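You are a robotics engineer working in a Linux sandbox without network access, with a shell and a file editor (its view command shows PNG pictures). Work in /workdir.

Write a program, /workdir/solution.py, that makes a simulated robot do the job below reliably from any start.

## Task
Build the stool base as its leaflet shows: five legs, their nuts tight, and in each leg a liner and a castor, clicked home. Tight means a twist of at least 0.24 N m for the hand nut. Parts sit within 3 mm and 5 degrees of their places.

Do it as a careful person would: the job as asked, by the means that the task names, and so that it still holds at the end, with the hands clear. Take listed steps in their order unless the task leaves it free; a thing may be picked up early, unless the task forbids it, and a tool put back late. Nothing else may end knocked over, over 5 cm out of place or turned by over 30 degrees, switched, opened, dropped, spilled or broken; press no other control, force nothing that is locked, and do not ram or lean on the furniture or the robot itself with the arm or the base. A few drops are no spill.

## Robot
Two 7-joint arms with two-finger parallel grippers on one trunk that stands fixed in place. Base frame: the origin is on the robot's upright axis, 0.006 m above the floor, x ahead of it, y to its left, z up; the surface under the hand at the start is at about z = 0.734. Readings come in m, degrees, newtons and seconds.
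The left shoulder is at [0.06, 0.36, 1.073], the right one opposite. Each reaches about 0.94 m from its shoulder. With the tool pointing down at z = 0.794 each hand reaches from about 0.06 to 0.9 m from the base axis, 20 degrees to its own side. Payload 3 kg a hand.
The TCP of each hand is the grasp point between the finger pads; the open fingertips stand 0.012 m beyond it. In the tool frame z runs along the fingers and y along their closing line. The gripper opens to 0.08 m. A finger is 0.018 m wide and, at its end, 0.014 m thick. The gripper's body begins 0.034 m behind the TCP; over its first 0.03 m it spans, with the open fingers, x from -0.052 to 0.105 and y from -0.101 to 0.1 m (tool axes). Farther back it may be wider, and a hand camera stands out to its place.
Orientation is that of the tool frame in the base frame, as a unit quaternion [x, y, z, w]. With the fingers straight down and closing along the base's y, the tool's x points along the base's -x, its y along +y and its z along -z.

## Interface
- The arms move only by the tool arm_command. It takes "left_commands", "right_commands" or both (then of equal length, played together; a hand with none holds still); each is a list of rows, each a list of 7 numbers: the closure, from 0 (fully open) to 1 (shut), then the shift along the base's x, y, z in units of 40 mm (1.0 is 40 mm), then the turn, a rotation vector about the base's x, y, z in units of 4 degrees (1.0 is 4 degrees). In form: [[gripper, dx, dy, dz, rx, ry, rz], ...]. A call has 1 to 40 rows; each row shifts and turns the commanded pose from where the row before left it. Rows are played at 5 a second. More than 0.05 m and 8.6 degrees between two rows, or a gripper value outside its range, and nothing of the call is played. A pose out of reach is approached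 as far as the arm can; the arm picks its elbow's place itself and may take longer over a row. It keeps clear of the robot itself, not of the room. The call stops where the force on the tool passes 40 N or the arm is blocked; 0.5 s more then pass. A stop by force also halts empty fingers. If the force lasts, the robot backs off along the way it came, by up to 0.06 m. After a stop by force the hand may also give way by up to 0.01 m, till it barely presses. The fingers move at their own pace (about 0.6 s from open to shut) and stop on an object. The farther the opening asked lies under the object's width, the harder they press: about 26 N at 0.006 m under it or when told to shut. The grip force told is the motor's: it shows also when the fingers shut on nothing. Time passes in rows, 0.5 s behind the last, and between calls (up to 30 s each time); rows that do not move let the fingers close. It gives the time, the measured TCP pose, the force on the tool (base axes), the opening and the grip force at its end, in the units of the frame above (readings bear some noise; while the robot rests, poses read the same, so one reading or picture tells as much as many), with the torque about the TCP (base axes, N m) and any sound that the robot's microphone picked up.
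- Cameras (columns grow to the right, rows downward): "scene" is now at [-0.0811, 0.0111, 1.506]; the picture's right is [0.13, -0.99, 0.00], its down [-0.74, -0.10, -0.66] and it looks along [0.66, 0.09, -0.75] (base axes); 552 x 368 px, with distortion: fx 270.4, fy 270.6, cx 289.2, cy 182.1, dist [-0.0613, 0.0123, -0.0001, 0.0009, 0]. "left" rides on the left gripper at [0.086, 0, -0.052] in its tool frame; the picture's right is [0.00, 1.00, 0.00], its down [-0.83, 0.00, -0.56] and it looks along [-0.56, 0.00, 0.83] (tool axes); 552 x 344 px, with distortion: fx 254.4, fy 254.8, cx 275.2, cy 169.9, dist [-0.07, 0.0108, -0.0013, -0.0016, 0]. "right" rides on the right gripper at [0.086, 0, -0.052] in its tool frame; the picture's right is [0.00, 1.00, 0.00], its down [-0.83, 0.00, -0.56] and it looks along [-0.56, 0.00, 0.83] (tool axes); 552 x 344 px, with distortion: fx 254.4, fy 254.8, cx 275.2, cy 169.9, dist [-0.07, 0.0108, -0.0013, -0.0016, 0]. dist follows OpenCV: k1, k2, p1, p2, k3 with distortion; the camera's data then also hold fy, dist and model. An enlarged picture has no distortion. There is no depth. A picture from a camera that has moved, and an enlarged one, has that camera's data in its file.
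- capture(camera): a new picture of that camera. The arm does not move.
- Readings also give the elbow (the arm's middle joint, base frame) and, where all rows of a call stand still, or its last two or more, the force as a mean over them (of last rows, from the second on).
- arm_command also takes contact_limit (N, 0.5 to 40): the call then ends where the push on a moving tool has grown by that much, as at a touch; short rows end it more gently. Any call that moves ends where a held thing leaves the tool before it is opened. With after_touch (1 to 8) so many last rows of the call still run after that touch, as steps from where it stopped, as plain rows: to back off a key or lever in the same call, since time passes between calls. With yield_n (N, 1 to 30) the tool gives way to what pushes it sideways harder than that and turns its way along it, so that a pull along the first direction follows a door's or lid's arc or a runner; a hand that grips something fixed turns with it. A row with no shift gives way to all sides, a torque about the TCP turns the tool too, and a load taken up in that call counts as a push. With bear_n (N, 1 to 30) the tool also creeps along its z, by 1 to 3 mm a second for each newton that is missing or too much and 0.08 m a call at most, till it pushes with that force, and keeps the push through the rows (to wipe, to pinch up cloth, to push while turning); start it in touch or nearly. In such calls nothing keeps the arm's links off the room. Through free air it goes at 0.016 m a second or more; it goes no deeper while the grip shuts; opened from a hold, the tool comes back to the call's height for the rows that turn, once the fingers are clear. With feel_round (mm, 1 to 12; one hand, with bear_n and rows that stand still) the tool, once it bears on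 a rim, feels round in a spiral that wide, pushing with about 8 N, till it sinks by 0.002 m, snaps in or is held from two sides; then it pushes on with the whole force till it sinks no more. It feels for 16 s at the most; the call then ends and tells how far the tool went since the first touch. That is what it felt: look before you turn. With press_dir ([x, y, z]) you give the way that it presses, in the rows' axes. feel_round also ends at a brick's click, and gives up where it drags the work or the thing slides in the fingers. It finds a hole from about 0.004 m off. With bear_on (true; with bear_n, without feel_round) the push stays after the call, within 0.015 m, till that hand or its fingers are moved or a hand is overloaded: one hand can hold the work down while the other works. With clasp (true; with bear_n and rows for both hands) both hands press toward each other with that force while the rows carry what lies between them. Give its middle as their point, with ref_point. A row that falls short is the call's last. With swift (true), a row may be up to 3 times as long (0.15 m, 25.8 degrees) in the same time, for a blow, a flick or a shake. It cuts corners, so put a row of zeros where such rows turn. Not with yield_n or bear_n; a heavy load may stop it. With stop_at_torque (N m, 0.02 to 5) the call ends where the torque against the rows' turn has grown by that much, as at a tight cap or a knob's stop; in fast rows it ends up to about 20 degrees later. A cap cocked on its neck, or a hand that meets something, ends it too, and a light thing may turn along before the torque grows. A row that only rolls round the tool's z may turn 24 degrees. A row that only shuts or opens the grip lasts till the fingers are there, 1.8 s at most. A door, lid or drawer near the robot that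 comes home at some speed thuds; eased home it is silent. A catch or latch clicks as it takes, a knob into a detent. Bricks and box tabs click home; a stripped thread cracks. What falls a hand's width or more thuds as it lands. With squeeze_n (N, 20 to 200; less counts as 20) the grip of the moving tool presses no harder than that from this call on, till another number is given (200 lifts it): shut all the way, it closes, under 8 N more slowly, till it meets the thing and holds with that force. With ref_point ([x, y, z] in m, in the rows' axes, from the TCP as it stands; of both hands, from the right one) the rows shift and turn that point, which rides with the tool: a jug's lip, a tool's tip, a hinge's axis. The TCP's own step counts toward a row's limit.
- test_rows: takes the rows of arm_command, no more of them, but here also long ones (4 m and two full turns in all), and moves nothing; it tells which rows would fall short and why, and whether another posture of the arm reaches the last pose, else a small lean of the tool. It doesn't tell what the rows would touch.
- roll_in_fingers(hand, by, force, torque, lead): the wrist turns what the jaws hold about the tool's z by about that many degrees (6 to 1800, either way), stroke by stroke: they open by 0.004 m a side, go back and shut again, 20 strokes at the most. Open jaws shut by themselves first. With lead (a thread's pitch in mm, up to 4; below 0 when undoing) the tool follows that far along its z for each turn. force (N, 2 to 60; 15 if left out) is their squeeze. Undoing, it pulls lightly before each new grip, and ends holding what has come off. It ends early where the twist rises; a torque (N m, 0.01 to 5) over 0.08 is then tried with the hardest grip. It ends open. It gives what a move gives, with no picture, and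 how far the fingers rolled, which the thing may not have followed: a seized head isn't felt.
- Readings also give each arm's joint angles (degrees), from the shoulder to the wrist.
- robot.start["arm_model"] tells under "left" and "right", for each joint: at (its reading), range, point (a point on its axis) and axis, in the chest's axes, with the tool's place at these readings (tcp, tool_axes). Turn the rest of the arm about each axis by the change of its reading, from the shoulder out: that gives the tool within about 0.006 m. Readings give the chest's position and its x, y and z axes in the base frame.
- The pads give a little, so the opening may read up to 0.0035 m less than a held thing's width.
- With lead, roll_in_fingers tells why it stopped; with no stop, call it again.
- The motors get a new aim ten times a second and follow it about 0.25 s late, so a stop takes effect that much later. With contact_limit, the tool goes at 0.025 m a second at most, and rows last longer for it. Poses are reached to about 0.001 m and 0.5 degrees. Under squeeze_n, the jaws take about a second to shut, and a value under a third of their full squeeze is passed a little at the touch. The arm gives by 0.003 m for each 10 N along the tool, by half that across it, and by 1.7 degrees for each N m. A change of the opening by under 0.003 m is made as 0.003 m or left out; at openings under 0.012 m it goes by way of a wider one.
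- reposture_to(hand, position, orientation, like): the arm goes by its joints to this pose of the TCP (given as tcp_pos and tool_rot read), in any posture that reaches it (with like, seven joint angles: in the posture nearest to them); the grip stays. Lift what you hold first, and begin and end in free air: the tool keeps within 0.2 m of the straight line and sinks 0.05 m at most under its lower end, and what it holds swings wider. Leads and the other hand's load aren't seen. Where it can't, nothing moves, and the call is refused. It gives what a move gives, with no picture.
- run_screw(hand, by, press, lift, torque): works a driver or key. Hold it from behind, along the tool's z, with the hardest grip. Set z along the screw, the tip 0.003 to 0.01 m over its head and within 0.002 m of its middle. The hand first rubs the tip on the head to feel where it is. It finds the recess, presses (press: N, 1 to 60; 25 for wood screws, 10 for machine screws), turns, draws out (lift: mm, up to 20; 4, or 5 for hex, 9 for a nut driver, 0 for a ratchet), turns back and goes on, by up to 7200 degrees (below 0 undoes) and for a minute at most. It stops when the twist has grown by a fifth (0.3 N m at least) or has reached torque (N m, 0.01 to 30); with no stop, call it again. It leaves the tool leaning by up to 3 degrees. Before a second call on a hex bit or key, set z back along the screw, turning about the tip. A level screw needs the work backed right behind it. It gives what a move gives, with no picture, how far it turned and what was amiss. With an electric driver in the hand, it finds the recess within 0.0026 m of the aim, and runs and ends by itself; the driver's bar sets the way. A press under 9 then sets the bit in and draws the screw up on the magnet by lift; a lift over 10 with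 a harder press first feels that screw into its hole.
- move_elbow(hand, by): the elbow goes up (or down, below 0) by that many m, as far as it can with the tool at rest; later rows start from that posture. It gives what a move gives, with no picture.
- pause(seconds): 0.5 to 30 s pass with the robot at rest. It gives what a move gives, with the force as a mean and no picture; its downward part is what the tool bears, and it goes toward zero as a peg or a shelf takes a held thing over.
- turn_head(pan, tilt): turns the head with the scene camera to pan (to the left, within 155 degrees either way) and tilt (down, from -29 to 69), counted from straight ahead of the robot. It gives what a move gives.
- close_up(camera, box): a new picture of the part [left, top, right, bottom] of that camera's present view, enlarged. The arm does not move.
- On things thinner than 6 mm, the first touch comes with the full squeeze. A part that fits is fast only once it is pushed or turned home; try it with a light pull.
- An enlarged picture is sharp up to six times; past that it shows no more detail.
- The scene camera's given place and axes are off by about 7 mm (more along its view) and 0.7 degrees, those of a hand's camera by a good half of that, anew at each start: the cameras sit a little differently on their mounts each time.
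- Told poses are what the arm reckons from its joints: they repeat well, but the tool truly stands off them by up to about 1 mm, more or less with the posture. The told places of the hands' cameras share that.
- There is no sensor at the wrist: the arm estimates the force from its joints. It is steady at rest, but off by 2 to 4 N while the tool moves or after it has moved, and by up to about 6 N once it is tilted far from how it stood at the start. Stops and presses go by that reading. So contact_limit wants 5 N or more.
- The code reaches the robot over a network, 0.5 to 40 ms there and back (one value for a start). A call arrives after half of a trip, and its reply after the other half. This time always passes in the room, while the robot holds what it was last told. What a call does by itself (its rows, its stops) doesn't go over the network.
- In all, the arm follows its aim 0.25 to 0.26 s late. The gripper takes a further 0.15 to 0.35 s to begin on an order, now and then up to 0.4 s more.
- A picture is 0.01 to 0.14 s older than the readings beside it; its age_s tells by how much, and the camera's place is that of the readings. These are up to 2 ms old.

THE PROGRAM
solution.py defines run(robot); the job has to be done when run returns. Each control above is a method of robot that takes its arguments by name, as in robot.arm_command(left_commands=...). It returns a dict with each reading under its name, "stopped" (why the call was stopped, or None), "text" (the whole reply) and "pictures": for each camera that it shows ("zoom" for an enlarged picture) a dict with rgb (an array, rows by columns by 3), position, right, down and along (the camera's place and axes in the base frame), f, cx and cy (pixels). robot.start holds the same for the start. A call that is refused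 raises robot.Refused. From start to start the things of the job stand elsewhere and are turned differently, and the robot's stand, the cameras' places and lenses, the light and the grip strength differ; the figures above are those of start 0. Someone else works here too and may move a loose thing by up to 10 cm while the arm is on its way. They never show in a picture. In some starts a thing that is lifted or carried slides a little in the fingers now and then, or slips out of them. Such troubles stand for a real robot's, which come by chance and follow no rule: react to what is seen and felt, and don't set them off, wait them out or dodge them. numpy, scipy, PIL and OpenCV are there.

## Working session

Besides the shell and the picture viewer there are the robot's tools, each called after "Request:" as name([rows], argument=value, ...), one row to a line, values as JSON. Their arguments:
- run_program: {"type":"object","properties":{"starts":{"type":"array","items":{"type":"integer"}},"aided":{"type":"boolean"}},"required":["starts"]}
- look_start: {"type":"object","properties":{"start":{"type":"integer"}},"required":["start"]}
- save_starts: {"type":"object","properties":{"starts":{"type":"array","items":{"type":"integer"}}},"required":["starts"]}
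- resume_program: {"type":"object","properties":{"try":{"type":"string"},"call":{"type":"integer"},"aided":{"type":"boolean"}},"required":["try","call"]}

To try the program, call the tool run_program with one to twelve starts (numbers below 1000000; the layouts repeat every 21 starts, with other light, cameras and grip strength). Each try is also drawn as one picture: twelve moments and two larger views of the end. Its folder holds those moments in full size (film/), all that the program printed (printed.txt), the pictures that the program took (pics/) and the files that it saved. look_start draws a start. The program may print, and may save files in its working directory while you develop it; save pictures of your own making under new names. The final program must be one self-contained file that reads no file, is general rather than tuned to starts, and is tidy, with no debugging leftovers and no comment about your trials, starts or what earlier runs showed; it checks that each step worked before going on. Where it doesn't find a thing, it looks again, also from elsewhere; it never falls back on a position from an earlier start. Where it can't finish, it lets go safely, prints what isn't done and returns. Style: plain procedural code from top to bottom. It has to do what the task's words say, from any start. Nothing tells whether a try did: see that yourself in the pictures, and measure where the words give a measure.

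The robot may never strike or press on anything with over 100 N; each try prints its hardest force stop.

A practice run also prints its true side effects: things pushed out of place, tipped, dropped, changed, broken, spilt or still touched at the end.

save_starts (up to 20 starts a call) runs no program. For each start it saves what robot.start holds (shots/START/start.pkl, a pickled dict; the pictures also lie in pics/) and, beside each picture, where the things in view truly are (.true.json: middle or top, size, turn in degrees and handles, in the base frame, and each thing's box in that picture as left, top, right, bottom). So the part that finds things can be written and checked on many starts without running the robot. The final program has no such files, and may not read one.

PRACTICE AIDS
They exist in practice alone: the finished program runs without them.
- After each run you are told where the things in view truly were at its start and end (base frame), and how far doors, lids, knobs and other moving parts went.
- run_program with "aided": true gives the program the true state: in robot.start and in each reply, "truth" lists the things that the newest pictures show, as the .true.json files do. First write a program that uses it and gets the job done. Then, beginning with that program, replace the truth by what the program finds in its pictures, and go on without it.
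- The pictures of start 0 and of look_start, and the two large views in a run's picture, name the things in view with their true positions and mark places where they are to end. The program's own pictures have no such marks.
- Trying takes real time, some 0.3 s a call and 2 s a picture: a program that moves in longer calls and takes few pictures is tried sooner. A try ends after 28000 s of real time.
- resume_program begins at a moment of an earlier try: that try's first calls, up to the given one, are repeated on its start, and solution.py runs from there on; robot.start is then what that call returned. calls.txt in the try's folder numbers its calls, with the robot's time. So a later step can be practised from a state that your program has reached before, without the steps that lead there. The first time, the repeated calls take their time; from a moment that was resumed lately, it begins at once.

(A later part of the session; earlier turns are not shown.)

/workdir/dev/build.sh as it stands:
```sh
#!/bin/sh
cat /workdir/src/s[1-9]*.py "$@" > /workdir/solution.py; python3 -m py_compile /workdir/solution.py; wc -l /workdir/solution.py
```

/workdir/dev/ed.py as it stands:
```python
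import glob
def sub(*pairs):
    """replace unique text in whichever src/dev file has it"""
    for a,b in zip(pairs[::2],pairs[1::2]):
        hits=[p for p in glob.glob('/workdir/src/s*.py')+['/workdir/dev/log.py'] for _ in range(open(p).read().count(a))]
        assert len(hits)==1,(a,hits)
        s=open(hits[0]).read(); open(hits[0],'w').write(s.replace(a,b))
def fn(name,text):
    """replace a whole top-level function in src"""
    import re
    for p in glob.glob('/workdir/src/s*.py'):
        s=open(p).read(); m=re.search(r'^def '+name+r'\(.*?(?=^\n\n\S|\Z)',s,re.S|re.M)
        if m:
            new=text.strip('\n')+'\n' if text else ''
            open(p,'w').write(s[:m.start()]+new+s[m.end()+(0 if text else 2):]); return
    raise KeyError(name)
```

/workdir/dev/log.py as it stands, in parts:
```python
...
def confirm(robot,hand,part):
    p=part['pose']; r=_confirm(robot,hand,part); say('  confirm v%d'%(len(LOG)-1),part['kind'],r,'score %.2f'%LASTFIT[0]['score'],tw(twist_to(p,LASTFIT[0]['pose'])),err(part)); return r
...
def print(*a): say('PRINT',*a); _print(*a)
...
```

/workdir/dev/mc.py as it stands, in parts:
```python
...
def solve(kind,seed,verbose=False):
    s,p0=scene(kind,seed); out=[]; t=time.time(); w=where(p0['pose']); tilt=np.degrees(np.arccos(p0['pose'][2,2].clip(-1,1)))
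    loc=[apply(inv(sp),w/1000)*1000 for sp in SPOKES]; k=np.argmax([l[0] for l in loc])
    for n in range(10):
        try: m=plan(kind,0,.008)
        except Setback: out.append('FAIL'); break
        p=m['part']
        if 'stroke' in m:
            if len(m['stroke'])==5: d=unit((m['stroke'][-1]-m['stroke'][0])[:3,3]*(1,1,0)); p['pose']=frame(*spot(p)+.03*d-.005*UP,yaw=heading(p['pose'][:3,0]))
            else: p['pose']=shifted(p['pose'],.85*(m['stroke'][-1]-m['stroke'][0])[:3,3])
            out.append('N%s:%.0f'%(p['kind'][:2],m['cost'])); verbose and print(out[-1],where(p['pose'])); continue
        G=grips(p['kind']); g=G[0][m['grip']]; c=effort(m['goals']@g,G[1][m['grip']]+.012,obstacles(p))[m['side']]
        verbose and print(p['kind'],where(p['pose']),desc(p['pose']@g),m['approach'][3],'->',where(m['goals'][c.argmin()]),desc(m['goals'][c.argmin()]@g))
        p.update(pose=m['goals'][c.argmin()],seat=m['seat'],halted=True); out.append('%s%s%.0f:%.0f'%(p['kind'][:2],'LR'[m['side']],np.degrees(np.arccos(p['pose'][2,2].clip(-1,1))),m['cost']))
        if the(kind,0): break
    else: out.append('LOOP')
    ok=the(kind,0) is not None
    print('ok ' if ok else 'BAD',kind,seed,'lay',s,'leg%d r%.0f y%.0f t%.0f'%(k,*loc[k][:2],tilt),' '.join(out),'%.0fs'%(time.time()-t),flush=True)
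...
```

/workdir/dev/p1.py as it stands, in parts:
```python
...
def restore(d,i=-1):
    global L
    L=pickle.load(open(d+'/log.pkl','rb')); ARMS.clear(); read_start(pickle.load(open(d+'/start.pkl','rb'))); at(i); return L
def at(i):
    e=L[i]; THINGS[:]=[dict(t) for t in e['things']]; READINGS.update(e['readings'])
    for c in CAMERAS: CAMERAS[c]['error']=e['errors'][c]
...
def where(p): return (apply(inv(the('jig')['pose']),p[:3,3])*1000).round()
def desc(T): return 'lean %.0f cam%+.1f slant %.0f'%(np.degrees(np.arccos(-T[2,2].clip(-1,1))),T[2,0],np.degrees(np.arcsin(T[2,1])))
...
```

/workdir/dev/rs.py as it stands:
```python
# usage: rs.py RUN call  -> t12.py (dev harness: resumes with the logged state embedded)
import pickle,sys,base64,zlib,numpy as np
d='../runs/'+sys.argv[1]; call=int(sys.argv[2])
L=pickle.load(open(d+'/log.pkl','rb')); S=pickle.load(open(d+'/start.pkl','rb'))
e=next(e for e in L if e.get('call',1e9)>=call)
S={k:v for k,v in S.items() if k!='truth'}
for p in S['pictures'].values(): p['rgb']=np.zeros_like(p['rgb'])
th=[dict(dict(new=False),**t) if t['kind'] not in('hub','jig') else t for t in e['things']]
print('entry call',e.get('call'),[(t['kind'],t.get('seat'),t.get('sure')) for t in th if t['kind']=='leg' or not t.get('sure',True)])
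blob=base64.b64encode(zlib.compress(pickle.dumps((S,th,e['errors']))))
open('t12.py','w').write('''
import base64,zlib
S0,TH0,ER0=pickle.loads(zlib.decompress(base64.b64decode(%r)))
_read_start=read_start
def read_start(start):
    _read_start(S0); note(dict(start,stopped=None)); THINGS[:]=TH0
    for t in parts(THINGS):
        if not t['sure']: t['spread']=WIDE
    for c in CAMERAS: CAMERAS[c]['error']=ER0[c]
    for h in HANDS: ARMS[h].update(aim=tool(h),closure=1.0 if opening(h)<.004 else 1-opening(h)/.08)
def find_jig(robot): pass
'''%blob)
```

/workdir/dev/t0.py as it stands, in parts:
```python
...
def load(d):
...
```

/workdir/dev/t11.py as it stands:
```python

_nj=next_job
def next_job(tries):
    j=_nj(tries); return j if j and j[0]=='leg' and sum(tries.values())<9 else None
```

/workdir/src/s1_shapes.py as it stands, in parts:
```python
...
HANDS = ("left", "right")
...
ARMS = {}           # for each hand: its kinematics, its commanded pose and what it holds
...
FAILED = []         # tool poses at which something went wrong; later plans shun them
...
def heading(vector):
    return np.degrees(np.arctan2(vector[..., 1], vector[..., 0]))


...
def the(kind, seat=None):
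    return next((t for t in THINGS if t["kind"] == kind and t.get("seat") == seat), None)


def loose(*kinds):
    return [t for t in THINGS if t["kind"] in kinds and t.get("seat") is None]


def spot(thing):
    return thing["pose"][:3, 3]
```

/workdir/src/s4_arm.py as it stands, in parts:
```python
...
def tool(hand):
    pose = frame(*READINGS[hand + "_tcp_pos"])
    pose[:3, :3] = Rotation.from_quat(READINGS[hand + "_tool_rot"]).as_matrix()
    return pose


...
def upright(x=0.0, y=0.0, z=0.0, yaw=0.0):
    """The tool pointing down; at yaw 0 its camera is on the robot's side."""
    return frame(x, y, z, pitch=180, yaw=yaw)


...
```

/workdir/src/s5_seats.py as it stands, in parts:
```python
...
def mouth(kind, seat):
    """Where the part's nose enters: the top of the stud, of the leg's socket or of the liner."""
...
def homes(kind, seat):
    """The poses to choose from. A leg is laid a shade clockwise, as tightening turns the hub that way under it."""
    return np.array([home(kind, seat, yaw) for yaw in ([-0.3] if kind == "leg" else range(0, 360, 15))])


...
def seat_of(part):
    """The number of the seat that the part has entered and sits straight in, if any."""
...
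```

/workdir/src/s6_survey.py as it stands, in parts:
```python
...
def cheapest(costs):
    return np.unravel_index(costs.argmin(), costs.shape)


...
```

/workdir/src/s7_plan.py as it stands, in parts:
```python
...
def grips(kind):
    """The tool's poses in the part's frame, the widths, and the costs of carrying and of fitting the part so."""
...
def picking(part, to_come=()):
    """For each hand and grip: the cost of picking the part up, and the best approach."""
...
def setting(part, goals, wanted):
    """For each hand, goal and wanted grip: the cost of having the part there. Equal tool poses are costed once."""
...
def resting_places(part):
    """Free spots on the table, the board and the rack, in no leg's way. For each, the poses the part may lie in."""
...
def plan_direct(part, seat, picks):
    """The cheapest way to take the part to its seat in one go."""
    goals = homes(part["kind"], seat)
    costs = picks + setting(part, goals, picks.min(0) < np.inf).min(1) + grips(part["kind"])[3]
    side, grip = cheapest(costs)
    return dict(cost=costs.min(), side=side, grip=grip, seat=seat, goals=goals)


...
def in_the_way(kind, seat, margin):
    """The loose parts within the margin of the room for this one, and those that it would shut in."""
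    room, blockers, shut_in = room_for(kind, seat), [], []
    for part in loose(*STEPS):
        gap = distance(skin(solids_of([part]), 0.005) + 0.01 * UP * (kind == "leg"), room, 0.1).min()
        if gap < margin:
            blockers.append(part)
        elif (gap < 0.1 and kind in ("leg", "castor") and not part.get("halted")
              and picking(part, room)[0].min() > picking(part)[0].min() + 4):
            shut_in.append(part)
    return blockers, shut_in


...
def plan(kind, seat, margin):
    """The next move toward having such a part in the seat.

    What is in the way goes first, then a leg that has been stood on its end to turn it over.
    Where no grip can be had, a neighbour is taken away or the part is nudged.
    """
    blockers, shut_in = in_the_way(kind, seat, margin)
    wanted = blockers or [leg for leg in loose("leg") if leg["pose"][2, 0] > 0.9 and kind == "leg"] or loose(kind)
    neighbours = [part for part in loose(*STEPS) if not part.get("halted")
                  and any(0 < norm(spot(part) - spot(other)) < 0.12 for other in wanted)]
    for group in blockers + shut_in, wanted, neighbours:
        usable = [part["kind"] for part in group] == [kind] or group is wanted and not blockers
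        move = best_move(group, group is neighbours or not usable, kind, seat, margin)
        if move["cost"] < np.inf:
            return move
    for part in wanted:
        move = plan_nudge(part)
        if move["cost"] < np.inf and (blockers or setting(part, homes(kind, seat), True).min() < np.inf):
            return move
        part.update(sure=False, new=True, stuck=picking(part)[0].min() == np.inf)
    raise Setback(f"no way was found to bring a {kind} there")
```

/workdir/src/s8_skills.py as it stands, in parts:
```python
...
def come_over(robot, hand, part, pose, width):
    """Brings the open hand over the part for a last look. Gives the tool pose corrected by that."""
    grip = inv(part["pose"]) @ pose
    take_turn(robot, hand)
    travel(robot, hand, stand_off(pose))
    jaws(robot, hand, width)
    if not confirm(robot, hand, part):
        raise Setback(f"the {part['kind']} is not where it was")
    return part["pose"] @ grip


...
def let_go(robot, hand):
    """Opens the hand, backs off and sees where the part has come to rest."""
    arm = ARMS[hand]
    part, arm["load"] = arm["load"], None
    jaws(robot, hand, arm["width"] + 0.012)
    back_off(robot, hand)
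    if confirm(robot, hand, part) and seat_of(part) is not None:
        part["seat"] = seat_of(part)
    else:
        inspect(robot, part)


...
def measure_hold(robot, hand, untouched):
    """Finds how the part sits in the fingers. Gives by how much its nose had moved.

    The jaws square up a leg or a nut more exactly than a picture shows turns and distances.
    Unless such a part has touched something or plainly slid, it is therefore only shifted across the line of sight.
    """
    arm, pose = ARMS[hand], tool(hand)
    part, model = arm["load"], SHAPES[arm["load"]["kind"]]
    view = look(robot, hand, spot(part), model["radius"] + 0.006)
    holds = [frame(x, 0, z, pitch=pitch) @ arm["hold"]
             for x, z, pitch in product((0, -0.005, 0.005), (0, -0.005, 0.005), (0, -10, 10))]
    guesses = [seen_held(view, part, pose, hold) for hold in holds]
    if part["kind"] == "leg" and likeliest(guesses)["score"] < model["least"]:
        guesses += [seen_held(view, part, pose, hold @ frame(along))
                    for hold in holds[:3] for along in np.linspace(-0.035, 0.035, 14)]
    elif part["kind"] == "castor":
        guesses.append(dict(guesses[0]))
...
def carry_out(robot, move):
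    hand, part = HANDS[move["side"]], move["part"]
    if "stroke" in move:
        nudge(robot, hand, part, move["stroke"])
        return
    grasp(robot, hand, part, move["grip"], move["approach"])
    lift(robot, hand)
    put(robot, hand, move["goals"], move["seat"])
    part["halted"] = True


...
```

```bash
cd /workdir/dev; cat > q.py <<'EOF'
from ed import *
fn('plan_halt','''
def plan_halt(part, picks, finishes, seats):
    """The cheapest halt, on a free spot or in one of these seats, from which a finishing grip can be had.

    Where there is none, a second halt has to give one, or else a later one: from a roomy spot, nearer to upright.
    """
    kind, best, onward = part["kind"], dict(cost=np.inf), finishes
    any_grip = kind in ("nut", "liner") or kind == "leg" and part["pose"][2, 2] < 0.5
    wanted = (picks.min(0) < picks.min() + 3) | (finishes.min(0) < finishes.min() + 3) | any_grip
    halts = [(None, poses) for poses in resting_places(part)] + [(seat, homes(kind, seat)[::2]) for seat in seats]
    settings = [setting(part, goals, wanted) for _, goals in halts]
    for there in settings:
        onward = np.minimum(onward, 12 + (there + (there + finishes[:, None]).min((0, 2))[:, None]).min(1))
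    for (seat, goals), there in zip(halts, settings):
        first = there + picks[:, None] + (0 if seat is None else 1 + grips(kind)[3])
        first += 1.5 * norm(goals[0, :3, 3] - spot(part))
        later = 24 + 16 * (1 - goals[:, 2, 2]) * (kind != "castor") - 10 * (there < np.inf).any(0).mean(1)
        costs = 1.2 + first + (there + onward[:, None]).min((0, 2)).clip(None, later)[:, None]
        side, goal, grip = cheapest(costs)
        if costs.min() < best["cost"]:
            best = dict(cost=costs.min(), side=side, grip=grip, seat=seat, goals=goals[goal:goal + 1])
    return best
''')
EOF
python3 q.py; (timeout 570 python3 mc.py leg 6-7 9-10 2-4 > /tmp/h1.txt &  timeout 570 python3 mc.py leg 13-14 27-28 18-20 > /tmp/h2.txt; wait); cat /tmp/h1.txt /tmp/h2.txt; python3 rs.py 034_start4022 452; sh build.sh log.py t11.py t12.py
```

```text
ok  leg 6 lay 74 leg2 r340 y-244 t90 leR90:21 leR90:9 leR0:6 66s
ok  leg 9 lay 74 leg2 r358 y-224 t90 leR90:9 leR0:6 33s
ok  leg 2 lay 81 leg1 r162 y88 t179 leR90:12 leL0:4 39s
ok  leg 3 lay 80 leg1 r253 y50 t179 leR90:14 leR0:4 29s
ok  leg 13 lay 82 leg2 r264 y-75 t179 leR180:22 leR90:8 leR0:4 57s
ok  leg 27 lay 63 leg2 r228 y-36 t90 leR90:20 leR90:7 leR0:4 47s
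ok  leg 18 lay 82 leg1 r276 y174 t179 leR90:11 leR0:7 29s
ok  leg 19 lay 77 leg2 r317 y-163 t179 leR180:19 leR90:7 leR0:3 56s
entry call 452 [('leg', 3, np.True_), ('leg', 4, np.True_), ('leg', 2, np.True_), ('leg', None, True), ('leg', None, np.True_)]
2000 /workdir/solution.py
```

Request:
resume_program(try="034_start4022", call=452, aided=true)

```text
start 4022: the program ran to its end; ended at 781 s after 168 calls; force stops 0; side effects: none; picture: runs/035_start4022/film.png
truly, at the start (base frame, m): stool leg middle [0.464, -0.162, 0.77], turned -85.0 degrees; socket liner middle [0.406, 0.534, 0.778], turned -85.0 degrees; stool leg middle [0.534, -0.157, 0.77], turned -85.0 degrees; socket liner middle [0.482, 0.54, 0.778], turned -85.0 degrees; stool leg middle [0.6, -0.179, 0.77], turned 97.0 degrees; socket liner middle [0.557, 0.546, 0.778], turned -85.0 degrees; stool leg middle [0.673, -0.145, 0.77], turned -85.0 degrees; socket liner middle [0.633, 0.553, 0.778], turned -85.0 degrees; stool leg middle [0.8, -0.086, 0.77], turned -64.0 degrees; socket liner middle [0.709, 0.559, 0.778], turned -85.0 degrees; hand nut middle [0.411, 0.475, 0.79], turned -85.0 degrees; new castor middle [0.415, 0.598, 0.799], turned -85.0 degrees; hand nut middle [0.487, 0.481, 0.79], turned -85.0 degrees; new castor middle [0.457, 0.293, 0.78], turned 20.0 degrees; hand nut middle [0.562, 0.488, 0.79], turned -85.0 degrees; new castor middle [0.611, 0.676, 0.769], turned 118.0 degrees
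truly, at the end (base frame, m): stool leg middle [0.505, 0.204, 0.794], turned -176.0 degrees; stool leg middle [0.586, 0.338, 0.794], turned 113.0 degrees; stool leg middle [0.607, 0.084, 0.794], turned -104.0 degrees; new castor middle [0.458, 0.293, 0.78], turned 21.0 degrees; new castor middle [0.611, 0.676, 0.769], turned 118.0 degrees; new castor middle [0.673, 0.402, 0.78], turned 90.0 degrees
Not done: nut 1, nut 2, nut 3, nut 4, nut 5, liner 1, liner 2, liner 3, liner 4, liner 5, castor 1, castor 2, castor 3, castor 4, castor 5
```

```bash
cd /workdir/dev; ./o 035_start4022 . 160 | head -40
```

```text
#9 PLAN leg 1 leg [-43 -129 37] left cost 0.5 grip [-30 0 3] 32 0 lean 0 cam-0.0 -> 1 lean 0 cam-0.0 2s
#13 confirm v6 leg True 0.71 [0.5 -0.3 -0.3 0.1 0 0.5] err [-1.3 -1.1 -0.7] tilt 0/0
#23 carry 15 mm 1 s [-0.7 0.2 0.7 -0.1 0.2 -0.1]
#24 hold v7 0.54 n117 [0.5 -0.2 0.1 0 0 0] open 0.032 err [-0.6 -1.2 0.1] tilt 0/1
#25 sight v8 0.70 n119 [0 0.4 -0.3 -0.2]
#27 hold v9 0.49 n123 [-0.1 -0.2 -0.1 0 0 0] open 0.032 err [-0.5 -1.3 0.1] tilt 0/0
#28 sight v10 0.71 n245 [-0.1 -0.1 0 -0.1]
#63 push p0 short 1.3 from [-0.4 -0.2] end [0.3 -0.4 1.3 0.2 0 0] F [-1.9 -0.4 6.1] open 32.0 1:4 1:6
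#67 confirm v11 leg True 0.67 [0 1 -0.1 0.1 0 0.4] err [-1.2 0.5 -0.7] tilt 0/0
#67 DONE leg 1 wall 606
#67 PLAN leg 0 leg [-163 -118 11] left cost 12.1 grip [-44 0 -15] 32 0 lean 41 cam+0.6 slant 1 -> None lean 50 cam-0.8 38s
#70 confirm v12 leg True 0.65 [-1.1 -0.7 -0.1 0 0 -0.3] err [0 -0.4 -1.7] tilt 179/179
#82 carry 269 mm 8 s [0 0 -0.1 0.1 0 0]
#83 hold v13 0.60 n87 [0.5 -0.5 0.3 0 0 0] open 0.0317 err [-0.6 -2 -0.4] tilt 90/89
#92 push p1 short 0.6 from [0.2 0] end [-0.3 -0.4 0.6 -0.1 -0.1 0] F [3.6 -0.9 7.8] open 31.7 1:3 1:5 1:8
#96 confirm v14 leg True 0.45 [-0.4 0.5 -0.1 0.1 0.1 0.1] err [-0.4 1.5 -0.3] tilt 90/90
#102 inspect v15 leg [20 -296 99] 0.60>0.48 moved 2 seat None err [-0.3 0 0.2] tilt 90/90
#102 PLAN leg 0 leg [20 -296 99] right cost 5.5 grip [-31 0 6] 32 0 lean 60 cam-0.9 -> 0 lean 30 cam+0.5 2s
#108 confirm v17 leg True 0.56 [0.1 -0.4 -0.1 0 -0.1 -0.5] err [-0.3 -0.4 0.1] tilt 90/90
#118 carry 327 mm 8 s [-0.5 0.4 0.4 0 0.1 -0.2]
#119 hold v18 0.63 n107 [-0.4 0.4 -0.2 0 0 0] open 0.032 err [0.2 -0.3 0.5] tilt 0/1
#120 sight v19 0.70 n300 [0.8 0.2 0.2 0]
#122 hold v20 0.56 n106 [0 0.1 0 0 0 0] open 0.032 err [0.3 -0.6 0.7] tilt 0/1
#123 sight v21 0.70 n579 [0 0 0.1 -0.1]
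#156 push p2 short 2.2 from [0.7 -0.1] end [1.4 -0.9 2.2 0 0 0.1] F [0.3 -0.8 7.2] open 32.0 24:4 24:4 24:4 24:4 24:5 24:4 23:4 2:7
#160 confirm v22 leg True 0.75 [1.2 -0.9 -0.5 0 0 0.3] err [0.2 0.1 0.1] tilt 0/0
#160 DONE leg 0 wall 785
#162 PRINT Not done: nut 1, nut 2, nut 3, nut 4, nut 5, liner 1, liner 2, liner 3, liner 4, liner 5, castor 1, castor 2, castor 3, castor 4, castor 5
```

```bash
cd /workdir/dev; for r in 4013 4015 4018 4023; do echo == $r; ./o 034_start$r "PLAN.* nut|inspect.* nut|PRINT nut|TESTDROP nut" 130 | grep -v -E "no way|seat [0-4]" | grep -A100 TESTDROP | sed 's/seat None//; s/grip.*->/->/; s/lean.*//; s/err.*tilt/t/' > /tmp/x; head -4 /tmp/x; echo ..; tail -6 /tmp/x; done
```

```text
== 4013
#645 TESTDROP nut [46 33 96]
#647 PRINT nut 4: the nut has slipped out of the fingers
#661 inspect v149 nut [-4 58 29] 0.65>0.48 moved 67  GONE t 58/0
#665 inspect v151 nut [77 -77 27] 0.60>0.01 moved 11  GONE t 109/0
..
#1432 PLAN nut 0 nut [46 -207 15] right cost 43.0 -> None 
#1466 inspect v273 nut [46 -207 15] 0.55>0.66 moved 4  t 90/0
#1466 PLAN nut 0 nut [46 -207 15] right cost 43.3 -> None 
#1496 inspect v278 nut [48 -207 15] 0.61>0.64 moved 3  t 90/0
#1496 PLAN nut 0 nut [48 -207 15] right cost 42.9 -> None 
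#1526 inspect v283 nut [47 -206 15] 0.58>0.64 moved 4  t 90/0
== 4015
#784 TESTDROP nut [-3 133 84]
#786 PRINT nut 5: the nut has slipped out of the fingers
#798 inspect v165 nut [-3 132 9] 0.49>0.34 moved 1  t 0/0
#798 PLAN nut 4 nut [-203 278 34] left cost 0.1 -> 4 
..
#1170 inspect v264 nut [-9 129 8] 0.45>0.61 moved 0  t 0/0
#1182 inspect v272 nut [-10 129 9] 0.61>0.62 moved 0  t 0/0
#1194 inspect v280 nut [-9 129 9] 0.62>0.39 moved 1  t 0/0
#1206 inspect v288 nut [-9 129 9] 0.39>0.60 moved 0  t 0/0
#1218 inspect v296 nut [-9 129 8] 0.60>0.54 moved 1  t 0/0
#1530 inspect v336 nut [-9 129 9] 0.54>0.60 moved 1  t 0/0
== 4018
#683 TESTDROP nut [19 94 89]
#685 PRINT nut 4: the nut has slipped out of the fingers
#698 inspect v168 nut [19 93 9] 0.63>0.59 moved 2  t 0/0
#698 PLAN nut 3 nut [-130 278 33] left cost 0.1 -> 3 
..
#1154 inspect v295 nut [1 96 9] 0.55>0.58 moved 0  t 0/0
#1166 inspect v303 nut [1 97 9] 0.58>0.48 moved 1  t 0/0
#1178 inspect v311 nut [1 96 9] 0.48>0.60 moved 1  t 0/0
#1190 inspect v319 nut [1 96 9] 0.60>0.55 moved 0  t 0/0
#1388 inspect v346 nut [1 96 10] 0.55>0.62 moved 1  t 0/0
#1542 inspect v370 nut [1 97 9] 0.62>0.57 moved 1  t 0/0
== 4023
#518 TESTDROP nut [-33 217 75]
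#520 PRINT nut 3: the nut has slipped out of the fingers
#532 inspect v133 nut [-25 222 15] 0.67>0.49 moved 13  t 90/90
#532 PLAN nut 2 nut [23 278 32] left cost 0.0 -> 2 
..
#1344 PLAN nut 0 nut [63 287 39] left cost 4.7 -> None 
#1373 inspect v251 nut [62 285 39] 0.51>0.62 moved 0  t 90/90
#1373 PLAN nut 0 nut [62 285 39] left cost 4.7 -> None 
#1407 inspect v256 nut [56 282 39] 0.52>0.61 moved 6  t 90/90
#1407 PLAN nut 0 nut [56 282 39] left cost 4.8 -> None 
#1437 inspect v261 nut [57 284 39] 0.48>0.62 moved 1  t 90/90
```

```bash
cd /workdir/dev; cat > q.py <<'EOF'
import sys; sys.argv=['x']
exec(open('p1.py').read())
for r,i in (('4023',258),('4013',280)):
    restore('../runs/034_start'+r); at(i); p=loose('nut')[0]
    for n in range(4):
        pk=picking(p)[0]; d=plan_direct(p,0,pk); m=plan('nut',0,.008); g=grips('nut')[0][m['grip']]
        print(r,where(p['pose']),p['pose'][2,:3],'pick %.1f direct %.1f'%(pk.min(),d['cost']),'plan %.1f'%m['cost'],m['seat'],desc(p['pose']@g),'->',where(m['goals'][0]),m['goals'][0][2,:3],desc(m['goals'][0]@g),flush=True)
        if m['seat'] is not None: break
        p['pose']=m['goals'][0]
EOF
timeout 570 python3 q.py | sed 's/  */ /g'; ./o 034_start4023 . 170 | grep -A8 "^#1373 PLAN"
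```

```text
4023 [ 56. 282. 39.] [-0.95 0.31 0. ] pick 0.2 direct inf plan 4.8 None lean 4 cam-0.0 slant -4 -> [ 61. 285. 39.] [-0.92 0.38 0. ] lean 0 cam-0.0 slant -0
4023 [ 61. 285. 39.] [-0.92 0.38 0. ] pick 0.0 direct 3.3 plan 3.3 0 lean 52 cam+0.8 slant -0 -> [-56. -0. 62.] [-0. -0. 1.] lean 38 cam-0.6 slant -0
4013 [ 48. -207. 15.] [-0.99 -0.16 0. ] pick 1.7 direct inf plan 20.5 None lean 13 cam+0.0 slant -13 -> [-15. 285. 39.] [-0.92 -0.38 0. ] lean 0 cam-0.0 slant -0
4013 [-15. 285. 39.] [-0.92 -0.38 0. ] pick 0.0 direct inf plan 8.2 None lean 45 cam+0.7 slant 0 -> [-167. 285. 32.] [0. 0. 1.] lean 45 cam-0.7 slant 0
4013 [-167. 285. 32.] [0. 0. 1.] pick 0.6 direct 1.1 plan 1.1 0 lean 30 cam+0.5 slant 0 -> [-56. 0. 62.] [-0. -0. 1.] lean 30 cam+0.5 slant -0
#1373 PLAN nut 0 nut [62 285 39] left cost 4.7 grip [-5 -2 3] 30 0 lean 4 cam-0.0 slant -4 -> None lean 0 cam-0.0 7s
#1376 confirm v253 nut True 0.56 [0.2 0.1 0 0 0 0.1] err [0.1 0.5 -0.2] tilt 90/90
#1386 carry 9 mm 1 s [0.2 -0.6 0.6 0 0.2 0.1]
#1387 hold v254 0.52 n138 [0.4 0.2 0.5 0 0 0] open 0.0307 err [0 -0.2 -0.2] tilt 90/90
#1399 push p19 short 0.4 from [-0.5 -0.4] end [-0.2 -0.7 0.4 0.3 -0.2 -0.1] F [-0.6 -0.9 7.8] open 30.7 0:5 0:6 0:8
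#1403 confirm v255 nut False 0.12 [-0.5 -0.4 0 0 0 0.1] err [4.9 2.9 0.1] tilt 90/90
#1407 inspect v256 nut [56 282 39] 0.52>0.61 moved 6 seat None err [-0.1 -0.2 -0.4] tilt 90/90
#1407 PLAN nut 0 nut [56 282 39] left cost 4.8 grip [-5 2 3] 30 0 lean 4 cam-0.0 slant -4 -> None lean 0 cam-0.0 10s
#1410 confirm v258 nut True 0.58 [0.1 0 0.1 0 0 0] err [0 -0.2 -0.3] tilt 90/90
```

```bash
cd /workdir/dev; cat > q2.py <<'EOF'
from ed import *
sub('''        first += 1.5 * norm(goals[0, :3, 3] - spot(part))
        later = 24 + 16 * (1 - goals[:, 2, 2]) * (kind != "castor") - 10 * (there < np.inf).any(0).mean(1)
''','''        tipped = (1 - goals[:, 2, 2]) * (kind != "castor")
        first += 1.5 * norm(goals[0, :3, 3] - spot(part)) + 3 * part.get("halts", 0) * tipped[:, None]
        later = 24 + 16 * tipped - 10 * (there < np.inf).any(0).mean(1)
''',
'''    part["halted"] = True
''','''    part["halts"] = part.get("halts", 0) + 1
''',
'''"castor") and not part.get("halted")''','''"castor") and not part.get("halts")''',
'''if not part.get("halted")''','''if not part.get("halts")''')
EOF
python3 q2.py; sed -i 's/halted=True/halts=p.get("halts",0)+1/' mc.py; grep -l halted *.py; sed -i "s/p=loose('nut')\[0\]/p=loose('nut')[0]; p['halts']=2/; s/range(4)/range(2)/" q.py; timeout 570 python3 q.py | sed 's/  */ /g'
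```

```text
e2.py
q2.py
4023 [ 56. 282. 39.] [-0.95 0.31 0. ] pick 0.2 direct inf plan 10.8 None lean 4 cam-0.0 slant -4 -> [ 61. 285. 39.] [-0.92 0.38 0. ] lean 0 cam-0.0 slant -0
4023 [ 61. 285. 39.] [-0.92 0.38 0. ] pick 0.0 direct 3.3 plan 3.3 0 lean 52 cam+0.8 slant -0 -> [-56. -0. 62.] [-0. -0. 1.] lean 38 cam-0.6 slant -0
4013 [ 48. -207. 15.] [-0.99 -0.16 0. ] pick 1.7 direct inf plan 26.5 None lean 13 cam+0.0 slant -13 -> [-15. 285. 39.] [-0.92 -0.38 0. ] lean 0 cam-0.0 slant -0
4013 [-15. 285. 39.] [-0.92 -0.38 0. ] pick 0.0 direct inf plan 8.2 None lean 45 cam+0.7 slant 0 -> [-167. 285. 32.] [0. 0. 1.] lean 45 cam-0.7 slant 0
```

```bash
cd /workdir/dev; cat > q2.py <<'EOF'
from ed import *
sub('''    arm = ARMS[hand]
    part, arm["load"] = arm["load"], None
''','''    arm, pose = ARMS[hand], tool(hand)
    part, arm["load"] = arm["load"], None
''',
'''    if confirm(robot, hand, part) and seat_of(part) is not None:
''','''    if not confirm(robot, hand, part):
        FAILED.append(pose)
    if part["sure"] and seat_of(part) is not None:
''')
EOF
python3 q2.py; sh build.sh log.py; (timeout 570 python3 mock.py ../runs/017_start42 2>&1 | tail -4) & cat > q.py <<'EOF'
import sys; sys.argv=['x']
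exec(open('p1.py').read())
import re
R={}
for d in sorted(glob.glob('../runs/0[23]*')):
    s=int(d.split('start')[1])
    if s%21!=2 or not os.path.exists(d+'/start.pkl'): continue
    restore(d); J=the('jig')['pose']; print(d[8:],J[:3,3].round(3),heading(J[:3,0]).round(1),[[norm(mouth('liner',k)[:3,3]-ARMS[h]['point'][0]).round(3).item() for h in HANDS] for k in (2,3)],open(d+'/out.txt').read().strip().split('\n')[-1][:90])
H=pickle.load(open('hubs.pkl','rb')); print(sorted((round(float(v[0]),3),k) for k,v in H.items())[-10:],len(H))
EOF
python3 q.py; wait
```

```text
1988 /workdir/solution.py
leg 4: the leg could not be set in place
leg 5: the leg could not be set in place
leg 2: the leg could not be set in place
The stool base is built.Traceback (most recent call last):
  File "/workdir/dev/q.py", line 8, in <module>
    restore(d); J=the('jig')['pose']; print(d[8:],J[:3,3].round(3),heading(J[:3,0]).round(1),[[norm(mouth('liner',k)[:3,3]-ARMS[h]['point'][0]).round(3).item() for h in HANDS] for k in (2,3)],open(d+'/out.txt').read().strip().split('\n')[-1][:90])
                  ~~~~~~~~~~^^^^^^^^
TypeError: 'NoneType' object is not subscriptable
```

```bash
cd /workdir/dev; sed -i "s/    restore(d); J=/    restore(d)\n    if not THINGS: print(d,open(d+'\/out.txt').read()[-150:]); continue\n    J=/" q.py; python3 q.py; python3 - <<'EOF'
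import glob,json,re
R={}
for f in glob.glob('/workdir/shots/*/pics/*scene*.true.json'):
    s=int(f.split('/')[3]); T=json.load(open(f)); T=T if isinstance(T,list) else T.get('things',T)
    l=[t['centre'] for t in T if t['name']=='socket liner']
    if l: R.setdefault(s%21,{}).setdefault(tuple(min(l)[:2]),[]).append(s)
for k in sorted(R): print(k,R[k])
EOF
```

```text
../runs/020_start65   12.2 #14 PRINT Nothing is done: a pose is out of the left arm's reach.

021_start65 [0.55 0.05 0.75] -0.1 [[0.838, 0.769], [0.739, 0.894]] KeyError: 'sure'
024_start2123 [0.55 0.05 0.75] -0.2 [[0.839, 0.77], [0.742, 0.894]] 2244.0 #1710 PRINT The stool base is built.
026_start2123 [0.55 0.05 0.75] -0.1 [[0.839, 0.77], [0.739, 0.894]] 2167.5 #1670 PRINT The stool base is built.
028_start3026 [0.55 0.05 0.75] -0.6 [[0.839, 0.767], [0.74, 0.893]] 2235.6 #1785 PRINT The stool base is built.
034_start4013 [0.55 0.05 0.75] -0.2 [[0.839, 0.769], [0.74, 0.895]] 2715.4 #2147 PRINT Not done: nut 1, liner 1, castor 1
[(0.713, 15), (0.713, 25), (0.713, 36), (0.719, 34), (0.72, 13), (0.728, 17), (0.728, 38), (0.731, 5), (0.731, 26), (0.744, 2)] 40
0 {(0.495, 0.451): [21, 1008, 0]}
1 {(0.517, 0.343): [1009, 22, 1]}
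2 {(0.341, 0.387): [2123, 2186, 2165, 2144], (0.441, 0.387): [23], (0.541, 0.487): [2, 2207, 1010, 2102]}
3 {(0.467, 0.387): [3, 24, 1011]}
4 {(0.488, 0.488): [1012, 25, 4]}
5 {(0.559, 0.389): [2126, 5, 26, 2105, 1013]}
6 {(0.448, 0.412): [27, 6, 1014]}
7 {(0.339, 0.403): [2107, 7, 2149, 2170], (0.439, 0.412): [1015, 2128, 28]}
8 {(0.431, 0.497): [8, 1016, 29]}
9 {(0.451, 0.377): [9, 30, 1017]}
10 {(0.45, 0.358): [31], (0.45, 0.357): [1018, 10]}
11 {(0.406, 0.534): [1019, 11, 32]}
12 {(0.421, 0.472): [33, 12]}
13 {(0.534, 0.469): [1000, 13], (0.533, 0.469): [34]}
14 {(0.491, 0.373): [35, 14, 1001]}
15 {(0.478, 0.364): [1002, 36, 15]}
16 {(0.45, 0.39): [1003, 37, 16]}
17 {(0.552, 0.424): [2117, 17, 2138, 1004, 38]}
18 {(0.302, 0.417): [2118, 1005, 2139, 18, 2181], (0.31, 0.317): [39, 2160]}
19 {(0.46, 0.484): [1006, 19]}
20 {(0.326, 0.414): [2141, 20, 1007, 2120]}
```

```bash
cd /workdir/dev; sh build.sh; awk 'length>120{print FILENAME": "FNR}' ../src/s*.py; cp -r ../src ../src_bak_036
```

```text
1887 /workdir/solution.py
```

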